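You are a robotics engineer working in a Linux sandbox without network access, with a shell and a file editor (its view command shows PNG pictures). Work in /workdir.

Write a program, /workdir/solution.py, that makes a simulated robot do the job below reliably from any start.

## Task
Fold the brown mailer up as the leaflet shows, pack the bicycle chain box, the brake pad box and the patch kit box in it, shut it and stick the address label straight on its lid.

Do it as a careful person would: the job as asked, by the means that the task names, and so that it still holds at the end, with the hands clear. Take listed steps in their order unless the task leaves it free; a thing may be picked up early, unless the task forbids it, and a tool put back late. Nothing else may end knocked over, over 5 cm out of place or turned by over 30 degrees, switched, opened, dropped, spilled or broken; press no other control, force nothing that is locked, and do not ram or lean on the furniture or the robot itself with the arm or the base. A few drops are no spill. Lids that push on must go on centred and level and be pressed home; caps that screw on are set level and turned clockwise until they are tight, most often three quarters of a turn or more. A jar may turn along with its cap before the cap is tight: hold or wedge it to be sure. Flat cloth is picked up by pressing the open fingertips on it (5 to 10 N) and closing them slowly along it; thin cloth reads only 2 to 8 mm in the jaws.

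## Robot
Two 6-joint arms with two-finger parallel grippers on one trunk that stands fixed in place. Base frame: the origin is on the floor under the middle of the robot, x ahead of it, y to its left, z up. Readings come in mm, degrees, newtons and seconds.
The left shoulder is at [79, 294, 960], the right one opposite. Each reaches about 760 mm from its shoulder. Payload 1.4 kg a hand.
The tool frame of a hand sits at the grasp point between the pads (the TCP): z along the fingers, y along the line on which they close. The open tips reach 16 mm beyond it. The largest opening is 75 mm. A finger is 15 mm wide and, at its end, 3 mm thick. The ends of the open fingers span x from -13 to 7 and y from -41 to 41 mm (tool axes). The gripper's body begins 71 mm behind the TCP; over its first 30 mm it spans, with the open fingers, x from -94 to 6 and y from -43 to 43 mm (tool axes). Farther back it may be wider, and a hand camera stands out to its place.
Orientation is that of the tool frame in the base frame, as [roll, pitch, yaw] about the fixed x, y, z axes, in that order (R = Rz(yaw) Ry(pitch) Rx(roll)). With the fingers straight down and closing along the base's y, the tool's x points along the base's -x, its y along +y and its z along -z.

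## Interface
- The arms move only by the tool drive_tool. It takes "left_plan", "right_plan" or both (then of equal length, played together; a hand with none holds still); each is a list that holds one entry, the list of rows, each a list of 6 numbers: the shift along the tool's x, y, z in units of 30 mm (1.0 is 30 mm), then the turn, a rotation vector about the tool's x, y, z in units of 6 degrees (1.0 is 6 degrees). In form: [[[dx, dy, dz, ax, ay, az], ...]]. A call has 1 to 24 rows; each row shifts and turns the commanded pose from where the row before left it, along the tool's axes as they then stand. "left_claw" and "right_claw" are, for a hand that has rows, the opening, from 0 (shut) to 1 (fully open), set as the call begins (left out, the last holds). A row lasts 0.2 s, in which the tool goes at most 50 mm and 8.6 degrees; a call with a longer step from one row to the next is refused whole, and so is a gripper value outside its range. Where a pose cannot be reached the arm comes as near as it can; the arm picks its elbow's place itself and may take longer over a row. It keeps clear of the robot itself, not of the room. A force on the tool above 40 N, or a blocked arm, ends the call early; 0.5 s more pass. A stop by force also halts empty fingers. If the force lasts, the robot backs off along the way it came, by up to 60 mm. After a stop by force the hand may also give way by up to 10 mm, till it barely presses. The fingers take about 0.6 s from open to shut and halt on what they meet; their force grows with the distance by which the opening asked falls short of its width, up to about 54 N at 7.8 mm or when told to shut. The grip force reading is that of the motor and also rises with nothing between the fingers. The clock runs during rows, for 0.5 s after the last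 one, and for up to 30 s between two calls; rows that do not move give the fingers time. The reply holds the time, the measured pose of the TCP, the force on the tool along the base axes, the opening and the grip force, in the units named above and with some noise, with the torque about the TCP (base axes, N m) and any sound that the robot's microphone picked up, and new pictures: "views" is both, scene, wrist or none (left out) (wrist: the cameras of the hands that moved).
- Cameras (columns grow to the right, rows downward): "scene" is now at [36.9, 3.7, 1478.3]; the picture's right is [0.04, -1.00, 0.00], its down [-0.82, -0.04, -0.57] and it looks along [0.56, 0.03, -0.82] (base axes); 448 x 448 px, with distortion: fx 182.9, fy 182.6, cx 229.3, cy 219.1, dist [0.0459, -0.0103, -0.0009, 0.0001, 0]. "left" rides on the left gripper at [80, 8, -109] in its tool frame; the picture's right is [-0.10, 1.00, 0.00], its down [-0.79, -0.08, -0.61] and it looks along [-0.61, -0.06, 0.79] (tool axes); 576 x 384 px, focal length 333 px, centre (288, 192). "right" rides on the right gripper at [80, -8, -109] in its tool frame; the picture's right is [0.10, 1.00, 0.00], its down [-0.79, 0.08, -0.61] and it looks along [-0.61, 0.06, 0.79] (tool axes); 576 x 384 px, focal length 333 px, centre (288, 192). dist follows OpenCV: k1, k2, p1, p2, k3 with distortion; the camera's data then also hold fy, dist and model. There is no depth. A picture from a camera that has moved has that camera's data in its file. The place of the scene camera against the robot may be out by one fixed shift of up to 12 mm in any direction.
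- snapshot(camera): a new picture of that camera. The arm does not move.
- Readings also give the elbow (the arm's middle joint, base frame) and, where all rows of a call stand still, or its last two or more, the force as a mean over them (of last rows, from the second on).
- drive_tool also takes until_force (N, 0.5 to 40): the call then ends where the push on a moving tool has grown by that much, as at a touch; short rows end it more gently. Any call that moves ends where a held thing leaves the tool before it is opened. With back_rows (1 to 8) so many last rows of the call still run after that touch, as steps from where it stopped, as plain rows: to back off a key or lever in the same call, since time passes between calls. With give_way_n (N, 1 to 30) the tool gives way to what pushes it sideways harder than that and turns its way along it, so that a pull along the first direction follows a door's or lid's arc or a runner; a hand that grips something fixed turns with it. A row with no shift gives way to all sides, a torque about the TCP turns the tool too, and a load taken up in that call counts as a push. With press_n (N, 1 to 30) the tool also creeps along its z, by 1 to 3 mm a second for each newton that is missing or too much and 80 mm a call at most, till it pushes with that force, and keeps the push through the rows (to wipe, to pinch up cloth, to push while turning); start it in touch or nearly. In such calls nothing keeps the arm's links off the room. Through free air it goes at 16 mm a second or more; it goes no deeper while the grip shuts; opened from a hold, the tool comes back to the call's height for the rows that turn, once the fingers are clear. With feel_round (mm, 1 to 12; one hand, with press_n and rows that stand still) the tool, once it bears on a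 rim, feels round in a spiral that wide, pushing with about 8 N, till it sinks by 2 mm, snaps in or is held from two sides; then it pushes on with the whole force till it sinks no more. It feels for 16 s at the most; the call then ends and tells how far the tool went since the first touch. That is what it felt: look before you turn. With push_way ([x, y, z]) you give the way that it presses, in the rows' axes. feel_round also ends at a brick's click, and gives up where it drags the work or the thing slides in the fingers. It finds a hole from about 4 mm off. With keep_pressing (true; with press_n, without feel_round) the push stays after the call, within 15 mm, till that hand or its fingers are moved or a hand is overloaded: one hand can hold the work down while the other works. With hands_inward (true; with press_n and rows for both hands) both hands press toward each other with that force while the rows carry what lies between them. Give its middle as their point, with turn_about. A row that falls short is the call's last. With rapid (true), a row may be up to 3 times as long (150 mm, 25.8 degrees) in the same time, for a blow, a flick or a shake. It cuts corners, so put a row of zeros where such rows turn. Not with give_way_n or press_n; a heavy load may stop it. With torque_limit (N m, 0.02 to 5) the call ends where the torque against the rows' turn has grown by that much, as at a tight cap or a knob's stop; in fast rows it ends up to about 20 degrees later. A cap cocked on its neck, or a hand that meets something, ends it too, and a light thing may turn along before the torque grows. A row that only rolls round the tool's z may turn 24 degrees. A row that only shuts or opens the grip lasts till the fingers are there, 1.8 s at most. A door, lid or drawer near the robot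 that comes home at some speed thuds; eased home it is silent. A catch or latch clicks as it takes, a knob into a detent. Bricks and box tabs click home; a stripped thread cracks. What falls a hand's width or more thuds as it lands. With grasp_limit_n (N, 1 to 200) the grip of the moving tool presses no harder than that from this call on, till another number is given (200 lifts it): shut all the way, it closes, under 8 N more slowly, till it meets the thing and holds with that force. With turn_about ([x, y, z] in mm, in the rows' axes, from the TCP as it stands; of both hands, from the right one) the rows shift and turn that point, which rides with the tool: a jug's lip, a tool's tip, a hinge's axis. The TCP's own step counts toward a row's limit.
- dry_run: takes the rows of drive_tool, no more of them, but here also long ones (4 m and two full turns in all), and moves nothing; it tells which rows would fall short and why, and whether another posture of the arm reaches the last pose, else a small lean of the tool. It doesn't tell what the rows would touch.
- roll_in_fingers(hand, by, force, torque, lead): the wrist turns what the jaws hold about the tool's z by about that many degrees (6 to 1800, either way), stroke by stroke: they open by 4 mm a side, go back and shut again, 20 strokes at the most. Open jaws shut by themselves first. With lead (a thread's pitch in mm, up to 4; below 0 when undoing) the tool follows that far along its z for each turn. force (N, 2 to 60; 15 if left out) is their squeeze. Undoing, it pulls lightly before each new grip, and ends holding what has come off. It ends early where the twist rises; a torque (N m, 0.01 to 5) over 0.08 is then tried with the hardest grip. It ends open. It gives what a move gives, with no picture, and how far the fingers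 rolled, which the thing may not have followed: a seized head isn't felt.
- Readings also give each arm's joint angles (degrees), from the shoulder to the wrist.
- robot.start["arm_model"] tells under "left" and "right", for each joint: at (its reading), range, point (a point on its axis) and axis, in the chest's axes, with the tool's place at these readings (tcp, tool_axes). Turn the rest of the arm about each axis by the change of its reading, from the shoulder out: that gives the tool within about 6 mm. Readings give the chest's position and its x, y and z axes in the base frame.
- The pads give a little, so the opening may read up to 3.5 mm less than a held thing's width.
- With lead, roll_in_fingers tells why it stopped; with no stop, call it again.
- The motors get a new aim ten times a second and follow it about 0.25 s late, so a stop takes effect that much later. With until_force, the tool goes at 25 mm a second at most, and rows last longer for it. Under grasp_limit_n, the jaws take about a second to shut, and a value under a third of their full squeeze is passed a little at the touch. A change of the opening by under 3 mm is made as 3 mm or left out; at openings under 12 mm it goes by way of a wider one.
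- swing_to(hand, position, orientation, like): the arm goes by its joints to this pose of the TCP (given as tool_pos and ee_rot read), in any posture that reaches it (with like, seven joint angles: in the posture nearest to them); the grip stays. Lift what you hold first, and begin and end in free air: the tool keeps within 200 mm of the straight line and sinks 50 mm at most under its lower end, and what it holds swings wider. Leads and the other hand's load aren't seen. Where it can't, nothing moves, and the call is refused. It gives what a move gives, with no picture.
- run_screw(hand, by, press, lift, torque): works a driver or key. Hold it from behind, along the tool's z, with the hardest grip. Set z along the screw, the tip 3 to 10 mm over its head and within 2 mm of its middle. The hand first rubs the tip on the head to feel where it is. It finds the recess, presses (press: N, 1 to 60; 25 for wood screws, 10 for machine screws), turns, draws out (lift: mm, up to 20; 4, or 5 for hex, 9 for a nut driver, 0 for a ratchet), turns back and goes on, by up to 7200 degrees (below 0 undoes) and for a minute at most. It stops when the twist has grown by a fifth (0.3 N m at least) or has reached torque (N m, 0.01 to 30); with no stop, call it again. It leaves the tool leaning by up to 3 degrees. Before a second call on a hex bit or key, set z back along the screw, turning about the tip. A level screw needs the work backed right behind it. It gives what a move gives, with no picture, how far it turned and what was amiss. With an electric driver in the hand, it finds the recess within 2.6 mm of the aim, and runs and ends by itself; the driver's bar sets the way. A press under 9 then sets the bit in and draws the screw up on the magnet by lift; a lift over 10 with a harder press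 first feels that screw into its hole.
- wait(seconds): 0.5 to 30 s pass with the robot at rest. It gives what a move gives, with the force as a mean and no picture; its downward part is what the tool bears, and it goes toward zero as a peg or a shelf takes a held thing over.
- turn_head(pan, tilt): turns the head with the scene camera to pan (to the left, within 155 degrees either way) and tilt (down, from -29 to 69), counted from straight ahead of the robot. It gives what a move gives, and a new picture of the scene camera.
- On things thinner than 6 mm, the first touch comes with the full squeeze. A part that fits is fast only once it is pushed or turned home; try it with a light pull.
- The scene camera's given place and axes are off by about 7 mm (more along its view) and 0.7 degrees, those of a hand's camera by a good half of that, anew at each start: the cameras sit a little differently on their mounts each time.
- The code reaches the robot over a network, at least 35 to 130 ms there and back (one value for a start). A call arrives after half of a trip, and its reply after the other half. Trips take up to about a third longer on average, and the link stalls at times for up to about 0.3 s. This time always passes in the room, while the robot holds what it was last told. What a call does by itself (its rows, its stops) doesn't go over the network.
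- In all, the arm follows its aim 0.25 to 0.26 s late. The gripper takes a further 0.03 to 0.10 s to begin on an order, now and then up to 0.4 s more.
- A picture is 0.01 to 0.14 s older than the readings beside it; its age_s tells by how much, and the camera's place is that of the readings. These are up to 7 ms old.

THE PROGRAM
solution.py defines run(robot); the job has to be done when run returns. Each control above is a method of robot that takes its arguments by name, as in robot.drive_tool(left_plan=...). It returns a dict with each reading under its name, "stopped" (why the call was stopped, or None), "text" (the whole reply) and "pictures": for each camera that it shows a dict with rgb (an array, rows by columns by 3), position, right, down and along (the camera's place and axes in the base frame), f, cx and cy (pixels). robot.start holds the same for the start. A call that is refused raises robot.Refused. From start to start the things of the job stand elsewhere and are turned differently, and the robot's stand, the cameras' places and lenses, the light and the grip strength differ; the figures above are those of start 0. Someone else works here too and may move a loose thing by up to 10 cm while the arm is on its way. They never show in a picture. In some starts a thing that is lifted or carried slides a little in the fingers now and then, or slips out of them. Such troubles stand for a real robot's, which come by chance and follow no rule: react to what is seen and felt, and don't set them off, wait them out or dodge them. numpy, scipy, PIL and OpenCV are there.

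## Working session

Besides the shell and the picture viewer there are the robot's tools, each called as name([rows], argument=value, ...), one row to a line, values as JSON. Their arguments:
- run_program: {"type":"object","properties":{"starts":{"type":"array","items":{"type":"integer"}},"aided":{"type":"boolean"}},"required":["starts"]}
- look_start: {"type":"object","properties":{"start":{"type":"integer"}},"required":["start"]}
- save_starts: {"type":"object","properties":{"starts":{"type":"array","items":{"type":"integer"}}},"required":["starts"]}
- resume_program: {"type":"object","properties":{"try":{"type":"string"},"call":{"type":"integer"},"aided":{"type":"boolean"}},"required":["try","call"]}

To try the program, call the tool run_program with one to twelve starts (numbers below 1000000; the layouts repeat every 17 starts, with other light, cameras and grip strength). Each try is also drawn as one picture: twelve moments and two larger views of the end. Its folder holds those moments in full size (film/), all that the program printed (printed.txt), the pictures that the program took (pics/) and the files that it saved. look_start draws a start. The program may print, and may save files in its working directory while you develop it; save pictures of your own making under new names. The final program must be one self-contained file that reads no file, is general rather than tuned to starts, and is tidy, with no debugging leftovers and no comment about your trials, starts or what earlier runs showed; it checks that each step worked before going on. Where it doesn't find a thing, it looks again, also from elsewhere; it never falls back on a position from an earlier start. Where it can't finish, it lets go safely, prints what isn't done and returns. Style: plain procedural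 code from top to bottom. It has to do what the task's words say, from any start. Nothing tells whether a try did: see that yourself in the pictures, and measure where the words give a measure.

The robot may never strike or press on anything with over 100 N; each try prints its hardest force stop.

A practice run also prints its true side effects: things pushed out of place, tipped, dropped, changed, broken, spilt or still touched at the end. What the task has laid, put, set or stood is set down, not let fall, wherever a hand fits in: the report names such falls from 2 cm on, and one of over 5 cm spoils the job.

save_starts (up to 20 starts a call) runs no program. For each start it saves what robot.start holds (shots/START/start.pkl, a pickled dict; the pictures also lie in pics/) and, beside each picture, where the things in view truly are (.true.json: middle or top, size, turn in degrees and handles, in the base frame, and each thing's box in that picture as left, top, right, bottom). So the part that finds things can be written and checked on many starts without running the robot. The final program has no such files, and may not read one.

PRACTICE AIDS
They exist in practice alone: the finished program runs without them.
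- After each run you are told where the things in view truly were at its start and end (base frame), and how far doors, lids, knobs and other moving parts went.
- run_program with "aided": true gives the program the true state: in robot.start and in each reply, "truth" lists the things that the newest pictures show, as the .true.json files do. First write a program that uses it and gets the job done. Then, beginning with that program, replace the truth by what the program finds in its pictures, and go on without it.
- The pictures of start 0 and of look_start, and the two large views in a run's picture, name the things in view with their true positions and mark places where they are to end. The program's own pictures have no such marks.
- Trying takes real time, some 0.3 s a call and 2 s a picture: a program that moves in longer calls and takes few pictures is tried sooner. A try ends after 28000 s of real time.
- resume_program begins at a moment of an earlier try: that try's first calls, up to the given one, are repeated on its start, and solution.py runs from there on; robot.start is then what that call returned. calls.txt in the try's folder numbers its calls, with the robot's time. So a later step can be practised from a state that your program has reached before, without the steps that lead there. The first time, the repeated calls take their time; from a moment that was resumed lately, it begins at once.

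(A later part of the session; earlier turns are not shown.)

run_program(starts=[300,301,302,303,304,305,306,307,308,311,313,315], aided=true)

```text
start 300: the program ran to its end; ended at 76 s after 49 calls; force stops 0; side effects: none; picture: runs/101_start300/film.png
truly, at the start (base frame, mm): brown mailer middle [390.0, 61.0, 751.0], turned -80.0 degrees; bicycle chain box middle [605.0, 243.0, 760.0], turned 168.0 degrees; brown mailer inside top [394.0, 62.0, 753.0], turned -80.0 degrees; brake pad box middle [434.0, 372.0, 759.0], turned 129.0 degrees; patch kit box middle [333.0, -180.0, 760.0], turned 99.0 degrees; address label middle [600.0, -177.0, 826.0], turned -57.0 degrees; brown mailer left wall top middle [364.0, 206.0, 751.0], turned to -0.0 degrees (shut 90.0, open 0.0); brown mailer left outer wall middle [370.0, 176.0, 751.0], turned to -0.0 degrees (shut 90.0, open 0.0); brown mailer left inner wall middle [359.0, 235.0, 751.0], turned to -0.0 degrees (shut 90.0, open 0.0); brown mailer left front ear middle [298.0, 153.0, 751.0], turned to -0.0 degrees (shut 90.0, open 0.0); brown mailer left back ear middle [445.0, 179.0, 751.0], turned to 0.0 degrees (shut 90.0, open 0.0); brown mailer front wall middle [315.0, 48.0, 751.0], turned to 0.0 degrees (shut 90.0, open 0.0); brown mailer back wall middle [466.0, 75.0, 751.0], turned to -0.0 degrees (shut 90.0, open 0.0); brown mailer left lid wing middle [522.0, 184.0, 751.0], turned to 0.0 degrees (shut 90.0, open 0.0); brown mailer lid middle [539.0, 88.0, 751.0], turned to -0.0 degrees (shut 90.0, open 0.0); brown mailer right front ear middle [335.0, -56.0, 751.0], turned to -0.0 degrees (shut 90.0, open 0.0)
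truly, at the end (base frame, mm): brown mailer middle [390.0, 61.0, 751.0], turned -80.0 degrees; bicycle chain box middle [605.0, 243.0, 760.0], turned 168.0 degrees; brown mailer inside top [394.0, 62.0, 753.0], turned -80.0 degrees; brake pad box middle [434.0, 372.0, 759.0], turned 129.0 degrees; patch kit box middle [333.0, -180.0, 760.0], turned 99.0 degrees; address label middle [600.0, -177.0, 826.0], turned -57.0 degrees; brown mailer left inner wall middle [359.0, 235.0, 751.0], turned to -0.0 degrees (shut 90.0, open 0.0); brown mailer left front ear middle [298.0, 153.0, 751.0], turned to -0.0 degrees (shut 90.0, open 0.0); brown mailer left wall top middle [364.0, 206.0, 751.0], turned to -0.0 degrees (shut 90.0, open 0.0); brown mailer left outer wall middle [370.0, 176.0, 751.0], turned to -0.0 degrees (shut 90.0, open 0.0); brown mailer left back ear middle [445.0, 179.0, 751.0], turned to 0.0 degrees (shut 90.0, open 0.0); brown mailer right front ear middle [335.0, -56.0, 751.0], turned to -0.0 degrees (shut 90.0, open 0.0); brown mailer right inner wall middle [422.0, -113.0, 751.0], turned to -0.0 degrees (shut 90.0, open 0.0); brown mailer front wall middle [315.0, 48.0, 751.0], turned to 0.0 degrees (shut 90.0, open 0.0); brown mailer right wall top middle [416.0, -83.0, 751.0], turned to -0.0 degrees (shut 90.0, open 0.0); brown mailer right outer wall middle [411.0, -53.0, 751.0], turned to -0.0 degrees (shut 90.0, open 0.0)
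truly, parts that move: brown mailer left wall top turns from 90 (shut) to 0 (open) degrees: -0 at the start, -0 to -0 on the way, -0 at the end; brown mailer left outer wall turns from 90 (shut) to 0 (open) degrees: -0 at the start, -0 to -0 on the way, -0 at the end; brown mailer left inner wall turns from 90 (shut) to 0 (open) degrees: -0 at the start, -0 to -0 on the way, -0 at the end; brown mailer left front ear turns from 90 (shut) to 0 (open) degrees: -0 at the start, -0 to -0 on the way, -0 at the end; brown mailer left back ear turns from 90 (shut) to 0 (open) degrees: 0 at the start, 0 to 0 on the way, 0 at the end; brown mailer front wall turns from 90 (shut) to 0 (open) degrees: 0 at the start, 0 to 0 on the way, 0 at the end; brown mailer back wall turns from 90 (shut) to 0 (open) degrees: -0 at the start, -0 to -0 on the way, -0 at the end; brown mailer left lid wing turns from 90 (shut) to 0 (open) degrees: 0 at the start, 0 to 0 on the way, 0 at the end
Stopping: the cameras could not be calibrated on the blank
Not done: the mailer is not folded up; the bicycle chain box is not packed; the brake pad box is not packed; the patch kit box is not packed; the lid is not shut; the label is not on the lid

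start 301: the program ran to its end; ended at 1666 s after 1100 calls; force stops 0; side effects: none; picture: runs/101_start301/film.png
truly, at the start (base frame, mm): brown mailer middle [404.0, 88.0, 751.0], turned -74.0 degrees; bicycle chain box middle [394.0, 456.0, 760.0], turned -21.0 degrees; brown mailer inside top [408.0, 89.0, 753.0], turned -74.0 degrees; brake pad box middle [646.0, 288.0, 759.0], turned -110.0 degrees; patch kit box middle [405.0, -228.0, 760.0], turned 27.0 degrees; address label middle [615.0, -127.0, 826.0], turned -114.0 degrees; brown mailer right front ear middle [361.0, -35.0, 751.0], turned to -0.0 degrees (shut 90.0, open 0.0); brown mailer front wall middle [331.0, 67.0, 751.0], turned to 0.0 degrees (shut 90.0, open 0.0); brown mailer left front ear middle [302.0, 169.0, 751.0], turned to -0.0 degrees (shut 90.0, open 0.0); brown mailer left outer wall middle [372.0, 199.0, 751.0], turned to -0.0 degrees (shut 90.0, open 0.0); brown mailer left wall top middle [363.0, 229.0, 751.0], turned to -0.0 degrees (shut 90.0, open 0.0); brown mailer right outer wall middle [436.0, -24.0, 751.0], turned to -0.0 degrees (shut 90.0, open 0.0); brown mailer left inner wall middle [355.0, 258.0, 751.0], turned to -0.0 degrees (shut 90.0, open 0.0); brown mailer right wall top middle [445.0, -53.0, 751.0], turned to -0.0 degrees (shut 90.0, open 0.0); brown mailer right inner wall middle [453.0, -82.0, 751.0], turned to -0.0 degrees (shut 90.0, open 0.0); brown mailer left back ear middle [447.0, 211.0, 751.0], turned to 0.0 degrees (shut 90.0, open 0.0)
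truly, at the end (base frame, mm): brown mailer middle [500.0, 108.0, 751.0], turned -47.0 degrees; brake pad box middle [481.0, 123.0, 782.0], turned -138.0 degrees; address label middle [615.0, -127.0, 826.0], turned -114.0 degrees; brown mailer left wall top middle [441.0, 169.0, 806.0], turned to 93.6 degrees (shut 90.0, open 0.0); brown mailer left lid wing middle [447.0, 161.0, 820.0], turned to 94.3 degrees (shut 90.0, open 0.0); brown mailer left outer wall middle [439.0, 172.0, 779.0], turned to 89.5 degrees (shut 90.0, open 0.0); brown mailer tuck flap middle [466.0, 75.0, 851.0], turned to 70.2 degrees (shut 90.0, open 0.0); brown mailer lid middle [508.0, 115.0, 835.0], turned to 51.7 degrees (shut 90.0, open 0.0); brown mailer front wall middle [464.0, 74.0, 779.0], turned to 90.7 degrees (shut 90.0, open 0.0); brown mailer back wall middle [535.0, 141.0, 779.0], turned to 90.7 degrees (shut 90.0, open 0.0)
truly, parts that move: brown mailer right front ear turns from 90 (shut) to 0 (open) degrees: -0 at the start, -25.9 to 137.6 on the way, 89.4 at the end; brown mailer front wall turns from 90 (shut) to 0 (open) degrees: 0 at the start, -0.1 to 147.5 on the way, 90.7 at the end; brown mailer left front ear turns from 90 (shut) to 0 (open) degrees: -0 at the start, -25.9 to 138.7 on the way, 89.4 at the end; brown mailer left outer wall turns from 90 (shut) to 0 (open) degrees: -0 at the start, -0 to 90.4 on the way, 89.5 at the end; brown mailer left wall top turns from 90 (shut) to 0 (open) degrees: -0 at the start, -0 to 98.6 on the way, 93.6 at the end; brown mailer right outer wall turns from 90 (shut) to 0 (open) degrees: -0 at the start, -0 to 90.7 on the way, 89.5 at the end; brown mailer left inner wall turns from 90 (shut) to 0 (open) degrees: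 -0 at the start, -0 to 107.2 on the way, 85.6 at the end; brown mailer right wall top turns from 90 (shut) to 0 (open) degrees: -0 at the start, -0 to 99.4 on the way, 92.2 at the end
Trouble while packing the brake pad box: the brake pad box is not where it was seen
Trouble while shutting the lid: something is in the way of the left arm
Stopping: shutting the lid did not succeed
Not done: the lid is not shut; the label is not on the lid

start 302: the program ran to its end; ended at 1704 s after 1036 calls; force stops 1, the hardest at 40 N; side effects: none; picture: runs/101_start302/film.png
truly, at the start (base frame, mm): brown mailer middle [439.0, 161.0, 751.0], turned -124.0 degrees; bicycle chain box middle [384.0, 372.0, 760.0], turned -35.0 degrees; brown mailer inside top [443.0, 159.0, 753.0], turned -124.0 degrees; brake pad box middle [538.0, 500.0, 759.0], turned 80.0 degrees; patch kit box middle [389.0, -115.0, 760.0], turned 11.0 degrees; address label middle [532.0, -206.0, 826.0], turned -56.0 degrees; brown mailer right inner wall middle [341.0, 15.0, 751.0], turned to -0.0 degrees (shut 90.0, open 0.0); brown mailer right wall top middle [358.0, 39.0, 751.0], turned to -0.0 degrees (shut 90.0, open 0.0); brown mailer right outer wall middle [375.0, 65.0, 751.0], turned to -0.0 degrees (shut 90.0, open 0.0); brown mailer right front ear middle [318.0, 115.0, 751.0], turned to -0.0 degrees (shut 90.0, open 0.0); brown mailer right back ear middle [443.0, 32.0, 751.0], turned to 0.0 degrees (shut 90.0, open 0.0); brown mailer front wall middle [376.0, 204.0, 751.0], turned to 0.0 degrees (shut 90.0, open 0.0); brown mailer left front ear middle [436.0, 291.0, 751.0], turned to -0.0 degrees (shut 90.0, open 0.0); brown mailer right lid wing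 middle [512.0, -3.0, 751.0], turned to 0.0 degrees (shut 90.0, open 0.0); brown mailer left outer wall middle [504.0, 258.0, 751.0], turned to -0.0 degrees (shut 90.0, open 0.0); brown mailer back wall middle [503.0, 119.0, 751.0], turned to -0.0 degrees (shut 90.0, open 0.0)
truly, at the end (base frame, mm): address label middle [404.0, 58.0, 806.0], turned -94.0 degrees; brown mailer left wall top middle [408.0, 163.0, 806.0], turned to 94.0 degrees (shut 90.0, open 0.0); brown mailer left outer wall middle [408.0, 167.0, 779.0], turned to 89.5 degrees (shut 90.0, open 0.0); brown mailer left inner wall middle [407.0, 159.0, 779.0], turned to 85.3 degrees (shut 90.0, open 0.0); brown mailer front wall middle [353.0, 81.0, 779.0], turned to 89.1 degrees (shut 90.0, open 0.0); brown mailer tuck flap middle [356.0, 81.0, 778.0], turned to 88.0 degrees (shut 90.0, open 0.0); brown mailer lid middle [402.0, 78.0, 804.0], turned to 91.5 degrees (shut 90.0, open 0.0); brown mailer back wall middle [450.0, 75.0, 779.0], turned to 91.3 degrees (shut 90.0, open 0.0); brown mailer right wall top middle [397.0, -7.0, 806.0], turned to 92.1 degrees (shut 90.0, open 0.0); brown mailer right outer wall middle [396.0, -10.0, 779.0], turned to 89.5 degrees (shut 90.0, open 0.0); brown mailer right inner wall middle [397.0, -3.0, 779.0], turned to 87.2 degrees (shut 90.0, open 0.0); label feeder middle [575.0, -177.0, 787.0], turned -57.0 degrees
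truly, parts that move: brown mailer right inner wall turns from 90 (shut) to 0 (open) degrees: -0 at the start, -0 to 108.2 on the way, 87.2 at the end; brown mailer right wall top turns from 90 (shut) to 0 (open) degrees: -0 at the start, -0 to 98.2 on the way, 92.1 at the end; brown mailer right outer wall turns from 90 (shut) to 0 (open) degrees: -0 at the start, -0 to 90.6 on the way, 89.5 at the end; brown mailer right front ear turns from 90 (shut) to 0 (open) degrees: -0 at the start, -27.9 to 138 on the way, 89.4 at the end; brown mailer right back ear turns from 90 (shut) to 0 (open) degrees: 0 at the start, -5.6 to 143.2 on the way, 89.4 at the end; brown mailer front wall turns from 90 (shut) to 0 (open) degrees: 0 at the start, 0 to 148.6 on the way, 89.1 at the end; brown mailer left front ear turns from 90 (shut) to 0 (open) degrees: -0 at the start, -27.9 to 140.1 on the way, 89.4 at the end; brown mailer right lid wing turns from 90 (shut) to 0 (open) degrees: 0 at the start, -1.4 to 167.5 on the way, 138.9 at the end
Trouble while folding the left side wall: the arm was stopped: stopped in row 24 (right hand): the arm was blocked (hand on something outside); the commanded pose is now the measured one
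Trouble while folding the left side wall: the arm was stopped: stopped in row 2 (right hand): the arm was blocked (hand on something outside); the commanded pose is now the measured one
Trouble while folding the left side wall: the arm was stopped: stopped in row 2 (right hand): the force on the tool passed its limit at 40 N (the readings are from after the stop); the commanded pose is now the measured one
The mailer is packed, shut and labelled.

start 303: the program ran to its end; ended at 1610 s after 1004 calls; force stops 0; side effects: none; picture: runs/101_start303/film.png
truly, at the start (base frame, mm): brown mailer middle [391.0, 9.0, 751.0], turned -75.0 degrees; bicycle chain box middle [347.0, 275.0, 760.0], turned 164.0 degrees; brown mailer inside top [395.0, 10.0, 753.0], turned -75.0 degrees; brake pad box middle [479.0, 351.0, 759.0], turned 74.0 degrees; patch kit box middle [298.0, -409.0, 760.0], turned -71.0 degrees; address label middle [509.0, -216.0, 826.0], turned -91.0 degrees; brown mailer left front ear middle [291.0, 92.0, 751.0], turned to -0.0 degrees (shut 90.0, open 0.0); brown mailer left wall top middle [353.0, 151.0, 751.0], turned to -0.0 degrees (shut 90.0, open 0.0); brown mailer left outer wall middle [361.0, 121.0, 751.0], turned to -0.0 degrees (shut 90.0, open 0.0); brown mailer left inner wall middle [346.0, 180.0, 751.0], turned to -0.0 degrees (shut 90.0, open 0.0); brown mailer right front ear middle [346.0, -113.0, 751.0], turned to -0.0 degrees (shut 90.0, open 0.0); brown mailer right inner wall middle [437.0, -162.0, 751.0], turned to -0.0 degrees (shut 90.0, open 0.0); brown mailer right wall top middle [429.0, -133.0, 751.0], turned to -0.0 degrees (shut 90.0, open 0.0); brown mailer right outer wall middle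 [421.0, -103.0, 751.0], turned to -0.0 degrees (shut 90.0, open 0.0); brown mailer left back ear middle [436.0, 131.0, 751.0], turned to 0.0 degrees (shut 90.0, open 0.0); brown mailer front wall middle [317.0, -11.0, 751.0], turned to 0.0 degrees (shut 90.0, open 0.0)
truly, at the end (base frame, mm): address label middle [406.0, 56.0, 806.0], turned -91.0 degrees; brown mailer left wall top middle [405.0, 163.0, 806.0], turned to 93.6 degrees (shut 90.0, open 0.0); brown mailer left outer wall middle [406.0, 166.0, 779.0], turned to 89.5 degrees (shut 90.0, open 0.0); brown mailer left inner wall middle [405.0, 159.0, 779.0], turned to 85.7 degrees (shut 90.0, open 0.0); brown mailer front wall middle [352.0, 80.0, 779.0], turned to 89.1 degrees (shut 90.0, open 0.0); brown mailer tuck flap middle [355.0, 80.0, 778.0], turned to 88.0 degrees (shut 90.0, open 0.0); brown mailer lid middle [401.0, 77.0, 804.0], turned to 91.5 degrees (shut 90.0, open 0.0); brown mailer back wall middle [449.0, 75.0, 779.0], turned to 91.3 degrees (shut 90.0, open 0.0); brown mailer right wall top middle [397.0, -8.0, 806.0], turned to 92.9 degrees (shut 90.0, open 0.0); brown mailer right outer wall middle [397.0, -11.0, 779.0], turned to 89.5 degrees (shut 90.0, open 0.0); brown mailer right inner wall middle [397.0, -4.0, 779.0], turned to 86.4 degrees (shut 90.0, open 0.0); label feeder middle [561.0, -216.0, 787.0], turned -91.0 degrees; shaker hood middle [461.0, 640.0, 1065.0], turned to -0.0 degrees (shut 0.0, open 100.0); shaker carriage middle [490.0, 640.0, 971.0], slid to 0.0 (shut -12.0, open 12.0)
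truly, parts that move: brown mailer left front ear turns from 90 (shut) to 0 (open) degrees: -0 at the start, -26.3 to 138.8 on the way, 89.4 at the end; brown mailer left wall top turns from 90 (shut) to 0 (open) degrees: -0 at the start, -0 to 98.7 on the way, 93.6 at the end; brown mailer left outer wall turns from 90 (shut) to 0 (open) degrees: -0 at the start, -0 to 90.5 on the way, 89.5 at the end; brown mailer left inner wall turns from 90 (shut) to 0 (open) degrees: -0 at the start, -0 to 104.6 on the way, 85.7 at the end; brown mailer right front ear turns from 90 (shut) to 0 (open) degrees: -0 at the start, -26.3 to 139.8 on the way, 89.4 at the end; brown mailer right inner wall turns from 90 (shut) to 0 (open) degrees: -0 at the start, -0 to 108.8 on the way, 86.4 at the end; brown mailer right wall top turns from 90 (shut) to 0 (open) degrees: -0 at the start, -0 to 99.2 on the way, 92.9 at the end; brown mailer right outer wall turns from 90 (shut) to 0 (open) degrees: -0 at the start, -0 to 90.9 on the way, 89.5 at the end
Trouble while packing the bicycle chain box: the bicycle chain box is not where it was seen
Trouble while packing the bicycle chain box: the bicycle chain box is not where it was seen
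The mailer is packed, shut and labelled.

start 304: the program ran to its end; ended at 1558 s after 984 calls; force stops 1, the hardest at 40 N; side effects: none; picture: runs/101_start304/film.png
truly, at the start (base frame, mm): brown mailer middle [424.0, 14.0, 751.0], turned -76.0 degrees; bicycle chain box middle [395.0, 282.0, 760.0], turned -135.0 degrees; brown mailer inside top [428.0, 15.0, 753.0], turned -76.0 degrees; brake pad box middle [511.0, 257.0, 759.0], turned -126.0 degrees; patch kit box middle [389.0, -343.0, 760.0], turned 155.0 degrees; address label middle [590.0, -299.0, 826.0], turned -68.0 degrees; brown mailer left front ear middle [325.0, 99.0, 751.0], turned to -0.0 degrees (shut 90.0, open 0.0); brown mailer left wall top middle [388.0, 157.0, 751.0], turned to -0.0 degrees (shut 90.0, open 0.0); brown mailer left outer wall middle [396.0, 127.0, 751.0], turned to -0.0 degrees (shut 90.0, open 0.0); brown mailer left inner wall middle [381.0, 186.0, 751.0], turned to -0.0 degrees (shut 90.0, open 0.0); brown mailer front wall middle [350.0, -5.0, 751.0], turned to 0.0 degrees (shut 90.0, open 0.0); brown mailer left back ear middle [471.0, 135.0, 751.0], turned to 0.0 degrees (shut 90.0, open 0.0); brown mailer right front ear middle [377.0, -107.0, 751.0], turned to -0.0 degrees (shut 90.0, open 0.0); brown mailer back wall middle [498.0, 33.0, 751.0], turned to -0.0 degrees (shut 90.0, open 0.0); brown mailer right outer wall middle [453.0, -98.0, 751.0], turned to -0.0 degrees (shut 90.0, open 0.0); brown mailer right wall top middle [460.0, -128.0, 751.0], turned to -0.0 degrees (shut 90.0, open 0.0)
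truly, at the end (base frame, mm): address label middle [407.0, 12.0, 806.0], turned -91.0 degrees; brown mailer left wall top middle [405.0, 118.0, 806.0], turned to 92.1 degrees (shut 90.0, open 0.0); brown mailer left outer wall middle [405.0, 121.0, 779.0], turned to 89.5 degrees (shut 90.0, open 0.0); brown mailer left inner wall middle [405.0, 114.0, 779.0], turned to 87.1 degrees (shut 90.0, open 0.0); brown mailer right wall top middle [402.0, -53.0, 806.0], turned to 92.8 degrees (shut 90.0, open 0.0); brown mailer front wall middle [354.0, 33.0, 779.0], turned to 89.1 degrees (shut 90.0, open 0.0); brown mailer tuck flap middle [357.0, 33.0, 778.0], turned to 88.0 degrees (shut 90.0, open 0.0); brown mailer right outer wall middle [402.0, -56.0, 779.0], turned to 89.5 degrees (shut 90.0, open 0.0); brown mailer right inner wall middle [402.0, -49.0, 779.0], turned to 86.4 degrees (shut 90.0, open 0.0); brown mailer lid middle [404.0, 32.0, 804.0], turned to 91.5 degrees (shut 90.0, open 0.0); brown mailer back wall middle [452.0, 31.0, 779.0], turned to 91.3 degrees (shut 90.0, open 0.0); shaker hood middle [511.0, 590.0, 1065.0], turned to -0.0 degrees (shut 0.0, open 100.0); shaker carriage middle [540.0, 590.0, 971.0], slid to 0.0 (shut -12.0, open 12.0); label feeder middle [640.0, -277.0, 787.0], turned -70.0 degrees
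truly, parts that move: brown mailer left front ear turns from 90 (shut) to 0 (open) degrees: -0 at the start, -29.5 to 137.9 on the way, 89.4 at the end; brown mailer left wall top turns from 90 (shut) to 0 (open) degrees: -0 at the start, -0 to 99.2 on the way, 92.1 at the end; brown mailer left outer wall turns from 90 (shut) to 0 (open) degrees: -0 at the start, -0 to 90.4 on the way, 89.5 at the end; brown mailer left inner wall turns from 90 (shut) to 0 (open) degrees: -0 at the start, -0 to 104.1 on the way, 87.1 at the end; brown mailer front wall turns from 90 (shut) to 0 (open) degrees: 0 at the start, -0.8 to 149 on the way, 89.1 at the end; brown mailer left back ear turns from 90 (shut) to 0 (open) degrees: 0 at the start, -18.5 to 143.3 on the way, 89.4 at the end; brown mailer right front ear turns from 90 (shut) to 0 (open) degrees: -0 at the start, -29.5 to 138.9 on the way, 89.4 at the end; brown mailer back wall turns from 90 (shut) to 0 (open) degrees: -0 at the start, -0 to 143.6 on the way, 91.3 at the end
Trouble while folding the left side wall: the arm was stopped: stopped in row 2 (right hand): the force on the tool passed its limit at 40 N (the readings are from after the stop); the commanded pose is now the measured one
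The mailer is packed, shut and labelled.

start 305: the program ran to its end; ended at 1721 s after 1086 calls; force stops 0; side effects: none; picture: runs/101_start305/film.png
truly, at the start (base frame, mm): brown mailer middle [437.0, 65.0, 751.0], turned -80.0 degrees; bicycle chain box middle [420.0, 349.0, 760.0], turned 0.0 degrees; brown mailer inside top [441.0, 66.0, 753.0], turned -80.0 degrees; brake pad box middle [551.0, 368.0, 759.0], turned -85.0 degrees; patch kit box middle [367.0, -165.0, 760.0], turned -62.0 degrees; address label middle [537.0, -157.0, 826.0], turned -111.0 degrees; shaker hood middle [511.0, 740.0, 1065.0], turned to -0.0 degrees (shut 0.0, open 100.0); brown mailer left inner wall middle [407.0, 239.0, 751.0], turned to -0.0 degrees (shut 90.0, open 0.0); shaker carriage middle [540.0, 740.0, 971.0], slid to 0.0 (shut -12.0, open 12.0); brown mailer left wall top middle [412.0, 210.0, 751.0], turned to -0.0 degrees (shut 90.0, open 0.0); brown mailer right inner wall middle [466.0, -109.0, 751.0], turned to -0.0 degrees (shut 90.0, open 0.0); brown mailer left front ear middle [345.0, 157.0, 751.0], turned to -0.0 degrees (shut 90.0, open 0.0); label feeder middle [586.0, -176.0, 787.0], turned -111.0 degrees; brown mailer left outer wall middle [418.0, 179.0, 751.0], turned to -0.0 degrees (shut 90.0, open 0.0); brown mailer right front ear middle [380.0, -52.0, 751.0], turned to -0.0 degrees (shut 90.0, open 0.0); brown mailer right wall top middle [461.0, -80.0, 751.0], turned to -0.0 degrees (shut 90.0, open 0.0)
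truly, at the end (base frame, mm): address label middle [391.0, 75.0, 806.0], turned -92.0 degrees; brown mailer left wall top middle [395.0, 179.0, 806.0], turned to 94.0 degrees (shut 90.0, open 0.0); brown mailer left outer wall middle [396.0, 182.0, 779.0], turned to 89.5 degrees (shut 90.0, open 0.0); brown mailer left inner wall middle [395.0, 175.0, 779.0], turned to 85.3 degrees (shut 90.0, open 0.0); brown mailer front wall middle [343.0, 96.0, 779.0], turned to 89.1 degrees (shut 90.0, open 0.0); brown mailer tuck flap middle [346.0, 96.0, 778.0], turned to 88.0 degrees (shut 90.0, open 0.0); brown mailer lid middle [392.0, 94.0, 804.0], turned to 91.5 degrees (shut 90.0, open 0.0); brown mailer back wall middle [440.0, 92.0, 779.0], turned to 91.3 degrees (shut 90.0, open 0.0); brown mailer right wall top middle [389.0, 9.0, 807.0], turned to 81.8 degrees (shut 90.0, open 0.0); brown mailer right inner wall middle [389.0, 13.0, 781.0], turned to 97.3 degrees (shut 90.0, open 0.0); brown mailer right outer wall middle [389.0, 6.0, 779.0], turned to 89.5 degrees (shut 90.0, open 0.0); label feeder middle [586.0, -177.0, 787.0], turned -111.0 degrees
truly, parts that move: shaker hood turns from 0 (shut) to 100 (open) degrees: -0 at the start, -0 to -0 on the way, -0 at the end; brown mailer left inner wall turns from 90 (shut) to 0 (open) degrees: -0 at the start, -0.1 to 106.6 on the way, 85.3 at the end; shaker carriage slides from -12 (shut) to 12 (open) mm: 0 at the start, 0 to 0 on the way, 0 at the end; brown mailer left wall top turns from 90 (shut) to 0 (open) degrees: -0 at the start, -0 to 98.7 on the way, 94 at the end; brown mailer right inner wall turns from 90 (shut) to 0 (open) degrees: -0 at the start, -0.1 to 104.9 on the way, 97.3 at the end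; brown mailer left front ear turns from 90 (shut) to 0 (open) degrees: -0 at the start, -28.6 to 138.5 on the way, 89.4 at the end; brown mailer left outer wall turns from 90 (shut) to 0 (open) degrees: -0 at the start, -0 to 90.4 on the way, 89.5 at the end; brown mailer right front ear turns from 90 (shut) to 0 (open) degrees: -0 at the start, -28.6 to 135.6 on the way, 89.4 at the end
Trouble while moving the bicycle chain box aside: the bicycle chain box is not where it was seen
Trouble while folding the left side wall: the mailer is not where it was seen
The mailer is packed, shut and labelled.

start 306: the program ran to its end; ended at 1612 s after 989 calls; force stops 1, the hardest at 40 N; side effects: none; picture: runs/101_start306/film.png
truly, at the start (base frame, mm): brown mailer middle [489.0, -9.0, 751.0], turned -64.0 degrees; bicycle chain box middle [526.0, 278.0, 760.0], turned 155.0 degrees; brown mailer inside top [493.0, -7.0, 753.0], turned -64.0 degrees; brake pad box middle [481.0, 412.0, 759.0], turned -81.0 degrees; patch kit box middle [412.0, -264.0, 760.0], turned -2.0 degrees; address label middle [525.0, -269.0, 826.0], turned -106.0 degrees; shaker hood middle [561.0, 690.0, 1065.0], turned to -0.0 degrees (shut 0.0, open 100.0); shaker carriage middle [590.0, 690.0, 971.0], slid to 0.0 (shut -12.0, open 12.0); label feeder middle [576.0, -283.0, 787.0], turned -106.0 degrees; brown mailer left inner wall middle [412.0, 150.0, 751.0], turned to -0.0 degrees (shut 90.0, open 0.0); brown mailer right front ear middle [468.0, -137.0, 751.0], turned to -0.0 degrees (shut 90.0, open 0.0)
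truly, at the end (base frame, mm): address label middle [407.0, 46.0, 806.0], turned -91.0 degrees; brown mailer left wall top middle [405.0, 156.0, 806.0], turned to 93.9 degrees (shut 90.0, open 0.0); brown mailer left outer wall middle [405.0, 159.0, 779.0], turned to 89.5 degrees (shut 90.0, open 0.0); brown mailer left inner wall middle [405.0, 152.0, 779.0], turned to 85.3 degrees (shut 90.0, open 0.0); brown mailer front wall middle [354.0, 72.0, 779.0], turned to 89.1 degrees (shut 90.0, open 0.0); brown mailer tuck flap middle [357.0, 72.0, 778.0], turned to 88.0 degrees (shut 90.0, open 0.0); brown mailer lid middle [404.0, 71.0, 804.0], turned to 91.5 degrees (shut 90.0, open 0.0); brown mailer back wall middle [452.0, 70.0, 779.0], turned to 91.3 degrees (shut 90.0, open 0.0); brown mailer right wall top middle [402.0, -14.0, 806.0], turned to 91.7 degrees (shut 90.0, open 0.0); brown mailer right outer wall middle [402.0, -18.0, 779.0], turned to 89.5 degrees (shut 90.0, open 0.0); brown mailer right inner wall middle [402.0, -11.0, 780.0], turned to 87.5 degrees (shut 90.0, open 0.0); label feeder middle [575.0, -282.0, 787.0], turned -105.0 degrees
truly, parts that move: shaker hood turns from 0 (shut) to 100 (open) degrees: -0 at the start, -0 to -0 on the way, -0 at the end; shaker carriage slides from -12 (shut) to 12 (open) mm: 0 at the start, 0 to 0 on the way, 0 at the end; brown mailer left inner wall turns from 90 (shut) to 0 (open) degrees: -0 at the start, -0 to 110.3 on the way, 85.3 at the end; brown mailer right front ear turns from 90 (shut) to 0 (open) degrees: -0 at the start, -28.2 to 137.6 on the way, 89.4 at the end; brown mailer left wall top turns from 90 (shut) to 0 (open) degrees: -0 at the start, -0 to 99.3 on the way, 93.9 at the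 end; brown mailer left front ear turns from 90 (shut) to 0 (open) degrees: -0 at the start, -28.2 to 136.7 on the way, 89.4 at the end; brown mailer left outer wall turns from 90 (shut) to 0 (open) degrees: -0 at the start, -0 to 90.4 on the way, 89.5 at the end; brown mailer left back ear turns from 90 (shut) to 0 (open) degrees: 0 at the start, -18.2 to 143.4 on the way, 89.4 at the end
Trouble while folding the left side wall: the arm was stopped: stopped in row 2 (right hand): the force on the tool passed its limit at 40 N (the readings are from after the stop); the commanded pose is now the measured one
Trouble while packing the patch kit box: the patch kit box is not where it was seen
The mailer is packed, shut and labelled.

start 307: the program ran to its end; ended at 1112 s after 681 calls; force stops 0; side effects: none; picture: runs/101_start307/film.png
truly, at the start (base frame, mm): brown mailer middle [370.0, -9.0, 751.0], turned -98.0 degrees; bicycle chain box middle [367.0, 281.0, 760.0], turned -141.0 degrees; brown mailer inside top [374.0, -10.0, 753.0], turned -98.0 degrees; brake pad box middle [512.0, 241.0, 759.0], turned -166.0 degrees; patch kit box middle [328.0, -309.0, 760.0], turned 170.0 degrees; address label middle [419.0, -367.0, 826.0], turned -91.0 degrees; brown mailer left front ear middle [311.0, 106.0, 751.0], turned to -0.0 degrees (shut 90.0, open 0.0); brown mailer left outer wall middle [386.0, 105.0, 751.0], turned to -0.0 degrees (shut 90.0, open 0.0); brown mailer left wall top middle [391.0, 136.0, 751.0], turned to -0.0 degrees (shut 90.0, open 0.0); brown mailer left inner wall middle [395.0, 166.0, 751.0], turned to -0.0 degrees (shut 90.0, open 0.0); brown mailer front wall middle [294.0, 1.0, 751.0], turned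 to 0.0 degrees (shut 90.0, open 0.0); brown mailer left back ear middle [459.0, 85.0, 751.0], turned to 0.0 degrees (shut 90.0, open 0.0); brown mailer right front ear middle [281.0, -104.0, 751.0], turned to -0.0 degrees (shut 90.0, open 0.0); brown mailer right wall top middle [349.0, -155.0, 751.0], turned to -0.0 degrees (shut 90.0, open 0.0); brown mailer right outer wall middle [353.0, -124.0, 751.0], turned to -0.0 degrees (shut 90.0, open 0.0); brown mailer right inner wall middle [345.0, -185.0, 751.0], turned to -0.0 degrees (shut 90.0, open 0.0)
truly, at the end (base frame, mm): brown mailer middle [385.0, 95.0, 751.0], turned -96.0 degrees; bicycle chain box middle [540.0, 316.0, 760.0], turned -180.0 degrees; brown mailer inside top [389.0, 95.0, 753.0], turned -96.0 degrees; brake pad box middle [563.0, 237.0, 759.0], turned -89.0 degrees; patch kit box middle [328.0, -309.0, 760.0], turned 170.0 degrees; address label middle [419.0, -367.0, 826.0], turned -91.0 degrees; brown mailer left front ear middle [365.0, 187.0, 778.0], turned to 78.8 degrees (shut 90.0, open 0.0); brown mailer left inner wall middle [404.0, 271.0, 753.0], turned to 0.6 degrees (shut 90.0, open 0.0); brown mailer left wall top middle [401.0, 241.0, 752.0], turned to 0.7 degrees (shut 90.0, open 0.0); brown mailer left lid wing middle [463.0, 184.0, 852.0], turned to -0.5 degrees (shut 90.0, open 0.0); brown mailer left outer wall middle [397.0, 210.0, 752.0], turned to 0.6 degrees (shut 90.0, open 0.0); brown mailer front wall middle [335.0, 100.0, 779.0], turned to 87.6 degrees (shut 90.0, open 0.0); brown mailer left back ear middle [427.0, 179.0, 781.0], turned to 80.5 degrees (shut 90.0, open 0.0); label feeder middle [472.0, -369.0, 787.0], turned -91.0 degrees; brown mailer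 tuck flap middle [466.0, 86.0, 922.0], turned to -0.0 degrees (shut 90.0, open 0.0); brown mailer lid middle [453.0, 88.0, 852.0], turned to -0.3 degrees (shut 90.0, open 0.0)
truly, parts that move: brown mailer left front ear turns from 90 (shut) to 0 (open) degrees: -0 at the start, -28.9 to 139.9 on the way, 78.8 at the end; brown mailer left outer wall turns from 90 (shut) to 0 (open) degrees: -0 at the start, -0 to 2.8 on the way, 0.6 at the end; brown mailer left wall top turns from 90 (shut) to 0 (open) degrees: -0 at the start, -0 to 0.8 on the way, 0.7 at the end; brown mailer left inner wall turns from 90 (shut) to 0 (open) degrees: -0 at the start, -0 to 0.7 on the way, 0.6 at the end; brown mailer front wall turns from 90 (shut) to 0 (open) degrees: 0 at the start, -1.6 to 148.9 on the way, 87.6 at the end; brown mailer left back ear turns from 90 (shut) to 0 (open) degrees: 0 at the start, -16.9 to 142 on the way, 80.5 at the end; brown mailer right front ear turns from 90 (shut) to 0 (open) degrees: -0 at the start, -28.9 to 136.8 on the way, 84.2 at the end; brown mailer right wall top turns from 90 (shut) to 0 (open) degrees: -0 at the start, -0 to 83 on the way, 43.6 at the end
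Stopping: folding the right side wall did not succeed
Not done: the mailer is not folded up; the bicycle chain box is not packed; the brake pad box is not packed; the patch kit box is not packed; the lid is not shut; the label is not on the lid

start 308: the program ran to its end; ended at 1651 s after 1004 calls; force stops 0; side effects: none; picture: runs/101_start308/film.png
truly, at the start (base frame, mm): brown mailer middle [465.0, -18.0, 751.0], turned -94.0 degrees; bicycle chain box middle [426.0, 272.0, 760.0], turned 103.0 degrees; brown mailer inside top [469.0, -19.0, 753.0], turned -94.0 degrees; brake pad box middle [596.0, 279.0, 759.0], turned 172.0 degrees; patch kit box middle [453.0, -437.0, 760.0], turned 0.0 degrees; address label middle [599.0, -314.0, 826.0], turned -80.0 degrees; brown mailer left front ear middle [398.0, 93.0, 751.0], turned to -0.0 degrees (shut 90.0, open 0.0); brown mailer front wall middle [389.0, -13.0, 751.0], turned to 0.0 degrees (shut 90.0, open 0.0); brown mailer left outer wall middle [474.0, 97.0, 751.0], turned to -0.0 degrees (shut 90.0, open 0.0); brown mailer left wall top middle [476.0, 128.0, 751.0], turned to -0.0 degrees (shut 90.0, open 0.0); brown mailer left inner wall middle [478.0, 158.0, 751.0], turned to -0.0 degrees (shut 90.0, open 0.0); brown mailer left back ear middle [548.0, 82.0, 751.0], turned to 0.0 degrees (shut 90.0, open 0.0); brown mailer right front ear middle [382.0, -118.0, 751.0], turned to -0.0 degrees (shut 90.0, open 0.0); brown mailer back wall middle [542.0, -24.0, 751.0], turned to -0.0 degrees (shut 90.0, open 0.0); brown mailer right outer wall middle [456.0, -134.0, 751.0], turned to -0.0 degrees (shut 90.0, open 0.0); brown mailer right wall top middle [454.0, -165.0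, 751.0], turned to -0.0 degrees (shut 90.0, open 0.0)
truly, at the end (base frame, mm): address label middle [418.0, 45.0, 806.0], turned -88.0 degrees; brown mailer left wall top middle [410.0, 152.0, 806.0], turned to 94.0 degrees (shut 90.0, open 0.0); brown mailer left outer wall middle [410.0, 155.0, 779.0], turned to 89.5 degrees (shut 90.0, open 0.0); brown mailer left inner wall middle [411.0, 148.0, 779.0], turned to 85.2 degrees (shut 90.0, open 0.0); brown mailer front wall middle [363.0, 65.0, 779.0], turned to 89.1 degrees (shut 90.0, open 0.0); brown mailer tuck flap middle [366.0, 65.0, 778.0], turned to 88.0 degrees (shut 90.0, open 0.0); brown mailer lid middle [413.0, 66.0, 804.0], turned to 91.5 degrees (shut 90.0, open 0.0); brown mailer right wall top middle [415.0, -19.0, 806.0], turned to 92.1 degrees (shut 90.0, open 0.0); brown mailer back wall middle [461.0, 68.0, 779.0], turned to 91.3 degrees (shut 90.0, open 0.0); brown mailer right outer wall middle [415.0, -22.0, 779.0], turned to 89.5 degrees (shut 90.0, open 0.0); brown mailer right inner wall middle [415.0, -15.0, 779.0], turned to 87.2 degrees (shut 90.0, open 0.0)
truly, parts that move: brown mailer left front ear turns from 90 (shut) to 0 (open) degrees: -0 at the start, -26.7 to 138.4 on the way, 89.4 at the end; brown mailer front wall turns from 90 (shut) to 0 (open) degrees: 0 at the start, -1.9 to 147.8 on the way, 89.1 at the end; brown mailer left outer wall turns from 90 (shut) to 0 (open) degrees: -0 at the start, -0 to 90.5 on the way, 89.5 at the end; brown mailer left wall top turns from 90 (shut) to 0 (open) degrees: -0 at the start, -0 to 95.8 on the way, 94 at the end; brown mailer left inner wall turns from 90 (shut) to 0 (open) degrees: -0 at the start, -0 to 106.8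 on the way, 85.2 at the end; brown mailer left back ear turns from 90 (shut) to 0 (open) degrees: 0 at the start, -18.2 to 142.8 on the way, 89.4 at the end; brown mailer right front ear turns from 90 (shut) to 0 (open) degrees: -0 at the start, -26.7 to 136.6 on the way, 89.4 at the end; brown mailer back wall turns from 90 (shut) to 0 (open) degrees: -0 at the start, -0 to 143.1 on the way, 91.3 at the end
The mailer is packed, shut and labelled.

start 311: the program ran to its end; ended at 1628 s after 1020 calls; force stops 1, the hardest at 40 N; side effects: none; picture: runs/101_start311/film.png
truly, at the start (base frame, mm): brown mailer middle [442.0, 130.0, 751.0], turned -99.0 degrees; bicycle chain box middle [641.0, 286.0, 760.0], turned 112.0 degrees; brown mailer inside top [446.0, 129.0, 753.0], turned -99.0 degrees; brake pad box middle [359.0, 370.0, 759.0], turned -67.0 degrees; patch kit box middle [485.0, -286.0, 760.0], turned -64.0 degrees; address label middle [558.0, -169.0, 826.0], turned -76.0 degrees; brown mailer front wall middle [367.0, 141.0, 751.0], turned to 0.0 degrees (shut 90.0, open 0.0); brown mailer left front ear middle [384.0, 246.0, 751.0], turned to -0.0 degrees (shut 90.0, open 0.0); brown mailer right front ear middle [352.0, 36.0, 751.0], turned to -0.0 degrees (shut 90.0, open 0.0); brown mailer right inner wall middle [415.0, -45.0, 751.0], turned to -0.0 degrees (shut 90.0, open 0.0); brown mailer right wall top middle [420.0, -16.0, 751.0], turned to -0.0 degrees (shut 90.0, open 0.0); brown mailer right outer wall middle [424.0, 15.0, 751.0], turned to -0.0 degrees (shut 90.0, open 0.0); brown mailer left outer wall middle [460.0, 244.0, 751.0], turned to -0.0 degrees (shut 90.0, open 0.0); brown mailer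 left wall top middle [465.0, 275.0, 751.0], turned to -0.0 degrees (shut 90.0, open 0.0); brown mailer left inner wall middle [469.0, 304.0, 751.0], turned to -0.0 degrees (shut 90.0, open 0.0); brown mailer right back ear middle [500.0, 13.0, 751.0], turned to 0.0 degrees (shut 90.0, open 0.0)
truly, at the end (base frame, mm): address label middle [412.0, 74.0, 806.0], turned -90.0 degrees; brown mailer left wall top middle [410.0, 179.0, 806.0], turned to 93.8 degrees (shut 90.0, open 0.0); brown mailer left outer wall middle [410.0, 183.0, 779.0], turned to 89.5 degrees (shut 90.0, open 0.0); brown mailer left inner wall middle [410.0, 176.0, 779.0], turned to 85.4 degrees (shut 90.0, open 0.0); brown mailer front wall middle [361.0, 94.0, 779.0], turned to 89.1 degrees (shut 90.0, open 0.0); brown mailer tuck flap middle [364.0, 94.0, 778.0], turned to 88.0 degrees (shut 90.0, open 0.0); brown mailer lid middle [411.0, 94.0, 804.0], turned to 91.5 degrees (shut 90.0, open 0.0); brown mailer back wall middle [459.0, 94.0, 779.0], turned to 91.3 degrees (shut 90.0, open 0.0); brown mailer right wall top middle [411.0, 9.0, 806.0], turned to 92.4 degrees (shut 90.0, open 0.0); brown mailer right inner wall middle [411.0, 13.0, 779.0], turned to 86.9 degrees (shut 90.0, open 0.0); brown mailer right outer wall middle [411.0, 6.0, 779.0], turned to 89.5 degrees (shut 90.0, open 0.0); label feeder middle [609.0, -156.0, 787.0], turned -76.0 degrees
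truly, parts that move: brown mailer front wall turns from 90 (shut) to 0 (open) degrees: 0 at the start, 0 to 148.4 on the way, 89.1 at the end; brown mailer left front ear turns from 90 (shut) to 0 (open) degrees: -0 at the start, -27.8 to 138.5 on the way, 89.4 at the end; brown mailer right front ear turns from 90 (shut) to 0 (open) degrees: -0 at the start, -27.8 to 136.7 on the way, 89.4 at the end; brown mailer right inner wall turns from 90 (shut) to 0 (open) degrees: -0 at the start, -0.1 to 107.2 on the way, 86.9 at the end; brown mailer right wall top turns from 90 (shut) to 0 (open) degrees: -0 at the start, -0 to 98.6 on the way, 92.4 at the end; brown mailer right outer wall turns from 90 (shut) to 0 (open) degrees: -0 at the start, -0 to 90.4 on the way, 89.5 at the end; brown mailer left outer wall turns from 90 (shut) to 0 (open) degrees: -0 at the start, -0 to 90.5 on the way, 89.5 at the end; brown mailer left wall top turns from 90 (shut) to 0 (open) degrees: -0 at the start, -0 to 99.1 on the way, 93.8 at the end
Trouble while moving the brake pad box aside: the brake pad box is not between the fingers
Trouble while folding the right side wall: the arm was stopped: stopped in row 1 (right hand): the force on the tool passed its limit at 40 N (the readings are from after the stop); the commanded pose is now the measured one
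The mailer is packed, shut and labelled.

start 313: the program ran to its end; ended at 1714 s after 1086 calls; force stops 0; side effects: none; picture: runs/101_start313/film.png
truly, at the start (base frame, mm): brown mailer middle [444.0, -48.0, 751.0], turned -53.0 degrees; bicycle chain box middle [360.0, 280.0, 760.0], turned -56.0 degrees; brown mailer inside top [447.0, -46.0, 753.0], turned -53.0 degrees; brake pad box middle [469.0, 208.0, 759.0], turned -97.0 degrees; patch kit box middle [326.0, -269.0, 760.0], turned -115.0 degrees; address label middle [441.0, -313.0, 826.0], turned -92.0 degrees; brown mailer left inner wall middle [338.0, 93.0, 751.0], turned to -0.0 degrees (shut 90.0, open 0.0); brown mailer left wall top middle [356.0, 69.0, 751.0], turned to -0.0 degrees (shut 90.0, open 0.0); brown mailer left outer wall middle [375.0, 45.0, 751.0], turned to -0.0 degrees (shut 90.0, open 0.0); brown mailer front wall middle [383.0, -94.0, 751.0], turned to 0.0 degrees (shut 90.0, open 0.0); brown mailer right front ear middle [447.0, -178.0, 751.0], turned to -0.0 degrees (shut 90.0, open 0.0); brown mailer left front ear middle [320.0, -8.0, 751.0], turned to -0.0 degrees (shut 90.0, open 0.0); brown mailer left back ear middle [441.0, 82.0, 751.0], turned to 0.0 degrees (shut 90.0, open 0.0); label feeder middle [494.0, -315.0, 787.0], turned -92.0 degrees; brown mailer right outer wall middle [513.0, -141.0, 751.0], turned to -0.0 degrees (shut 90.0, open 0.0); brown mailer right wall top middle [532.0, -166.0, 751.0], turned to -0.0 degrees (shut 90.0, open 0.0)
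truly, at the end (base frame, mm): address label middle [406.0, 62.0, 806.0], turned -90.0 degrees; brown mailer left wall top middle [404.0, 166.0, 806.0], turned to 94.1 degrees (shut 90.0, open 0.0); brown mailer left outer wall middle [404.0, 170.0, 779.0], turned to 89.5 degrees (shut 90.0, open 0.0); brown mailer left inner wall middle [404.0, 162.0, 779.0], turned to 85.1 degrees (shut 90.0, open 0.0); brown mailer front wall middle [356.0, 80.0, 779.0], turned to 89.1 degrees (shut 90.0, open 0.0); brown mailer tuck flap middle [359.0, 80.0, 778.0], turned to 88.0 degrees (shut 90.0, open 0.0); label feeder middle [494.0, -315.0, 787.0], turned -92.0 degrees; brown mailer lid middle [406.0, 81.0, 804.0], turned to 91.5 degrees (shut 90.0, open 0.0); brown mailer back wall middle [454.0, 82.0, 779.0], turned to 91.3 degrees (shut 90.0, open 0.0); brown mailer right wall top middle [408.0, -4.0, 806.0], turned to 92.6 degrees (shut 90.0, open 0.0); brown mailer right outer wall middle [408.0, -7.0, 779.0], turned to 89.5 degrees (shut 90.0, open 0.0); brown mailer right inner wall middle [408.0, 0.0, 779.0], turned to 86.6 degrees (shut 90.0, open 0.0); shaker hood middle [461.0, 640.0, 1065.0], turned to -0.0 degrees (shut 0.0, open 100.0); shaker carriage middle [490.0, 640.0, 971.0], slid to 0.0 (shut -12.0, open 12.0)
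truly, parts that move: brown mailer left inner wall turns from 90 (shut) to 0 (open) degrees: -0 at the start, -0.2 to 106.7 on the way, 85.1 at the end; brown mailer left wall top turns from 90 (shut) to 0 (open) degrees: -0 at the start, -0 to 99.3 on the way, 94.1 at the end; brown mailer left outer wall turns from 90 (shut) to 0 (open) degrees: -0 at the start, -0 to 90.4 on the way, 89.5 at the end; brown mailer front wall turns from 90 (shut) to 0 (open) degrees: 0 at the start, 0 to 148.9 on the way, 89.1 at the end; brown mailer right front ear turns from 90 (shut) to 0 (open) degrees: -0 at the start, -29.1 to 137.5 on the way, 89.4 at the end; brown mailer left front ear turns from 90 (shut) to 0 (open) degrees: -0 at the start, -29.1 to 136 on the way, 89.4 at the end; brown mailer left back ear turns from 90 (shut) to 0 (open) degrees: 0 at the start, -16.9 to 141.4 on the way, 89.4 at the end; brown mailer right outer wall turns from 90 (shut) to 0 (open) degrees: -0 at the start, -0 to 90.7 on the way, 89.5 at the end
Trouble while folding the left side wall: the arm was stopped: stopped in row 24 (right hand): the arm was blocked (forearm on something outside); the commanded pose is now the measured one
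The mailer is packed, shut and labelled.

start 315: the program ran to its end; ended at 1768 s after 1042 calls; force stops 0; side effects: none; picture: runs/101_start315/film.png
truly, at the start (base frame, mm): brown mailer middle [490.0, 159.0, 751.0], turned -114.0 degrees; bicycle chain box middle [536.0, 423.0, 760.0], turned 92.0 degrees; brown mailer inside top [494.0, 157.0, 753.0], turned -114.0 degrees; brake pad box middle [377.0, 361.0, 759.0], turned -174.0 degrees; patch kit box middle [438.0, -170.0, 760.0], turned -178.0 degrees; address label middle [536.0, -156.0, 826.0], turned -124.0 degrees; brown mailer right front ear middle [378.0, 93.0, 751.0], turned to -0.0 degrees (shut 90.0, open 0.0); brown mailer front wall middle [421.0, 190.0, 751.0], turned to 0.0 degrees (shut 90.0, open 0.0); brown mailer right outer wall middle [443.0, 53.0, 751.0], turned to -0.0 degrees (shut 90.0, open 0.0); brown mailer left front ear middle [465.0, 286.0, 751.0], turned to -0.0 degrees (shut 90.0, open 0.0); brown mailer right wall top middle [430.0, 25.0, 751.0], turned to -0.0 degrees (shut 90.0, open 0.0); brown mailer right inner wall middle [418.0, -3.0, 751.0], turned to -0.0 degrees (shut 90.0, open 0.0); brown mailer left outer wall middle [538.0, 264.0, 751.0], turned to -0.0 degrees (shut 90.0, open 0.0); brown mailer right back ear middle [515.0, 31.0, 751.0], turned to 0.0 degrees (shut 90.0, open 0.0); brown mailer back wall middle [560.0, 127.0, 751.0], turned to -0.0 degrees (shut 90.0, open 0.0); label feeder middle [580.0, -186.0, 787.0], turned -124.0 degrees
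truly, at the end (base frame, mm): brown mailer middle [705.0, 68.0, 751.0], turned -155.0 degrees; bicycle chain box middle [685.0, 61.0, 763.0], turned 30.0 degrees; brake pad box middle [705.0, 80.0, 782.0], turned 118.0 degrees; patch kit box middle [655.0, 53.0, 783.0], turned 121.0 degrees; address label middle [536.0, -156.0, 826.0], turned -124.0 degrees; label feeder middle [580.0, -186.0, 787.0], turned -124.0 degrees
truly, parts that move: brown mailer right front ear turns from 90 (shut) to 0 (open) degrees: -0 at the start, -27.2 to 137.2 on the way, 89.4 at the end; brown mailer front wall turns from 90 (shut) to 0 (open) degrees: 0 at the start, -0.3 to 148 on the way, 90.5 at the end; brown mailer right outer wall turns from 90 (shut) to 0 (open) degrees: -0 at the start, -0 to 90.6 on the way, 89.5 at the end; brown mailer left front ear turns from 90 (shut) to 0 (open) degrees: -0 at the start, -27.2 to 136.6 on the way, 89.4 at the end; brown mailer right wall top turns from 90 (shut) to 0 (open) degrees: -0 at the start, -0 to 99.3 on the way, 91 at the end; brown mailer right inner wall turns from 90 (shut) to 0 (open) degrees: -0 at the start, -0 to 108.1 on the way, 88.3 at the end; brown mailer left outer wall turns from 90 (shut) to 0 (open) degrees: -0 at the start, -0 to 90.4 on the way, 89.5 at the end; brown mailer right back ear turns from 90 (shut) to 0 (open) degrees: 0 at the start, -5.5 to 144.4 on the way, 89.4 at the end
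Trouble while bending the tuck flap: the side wall is not between the fingers
Trouble while shutting the lid: something is in the way of the right arm
Trouble while shutting the lid: something is in the way of the right arm
Trouble while shutting the lid: something is in the way of the right arm
Trouble while folding the left wing: something is in the way of the right arm
Stopping: shutting the lid did not succeed
Not done: the lid is not shut; the label is not on the lid
```

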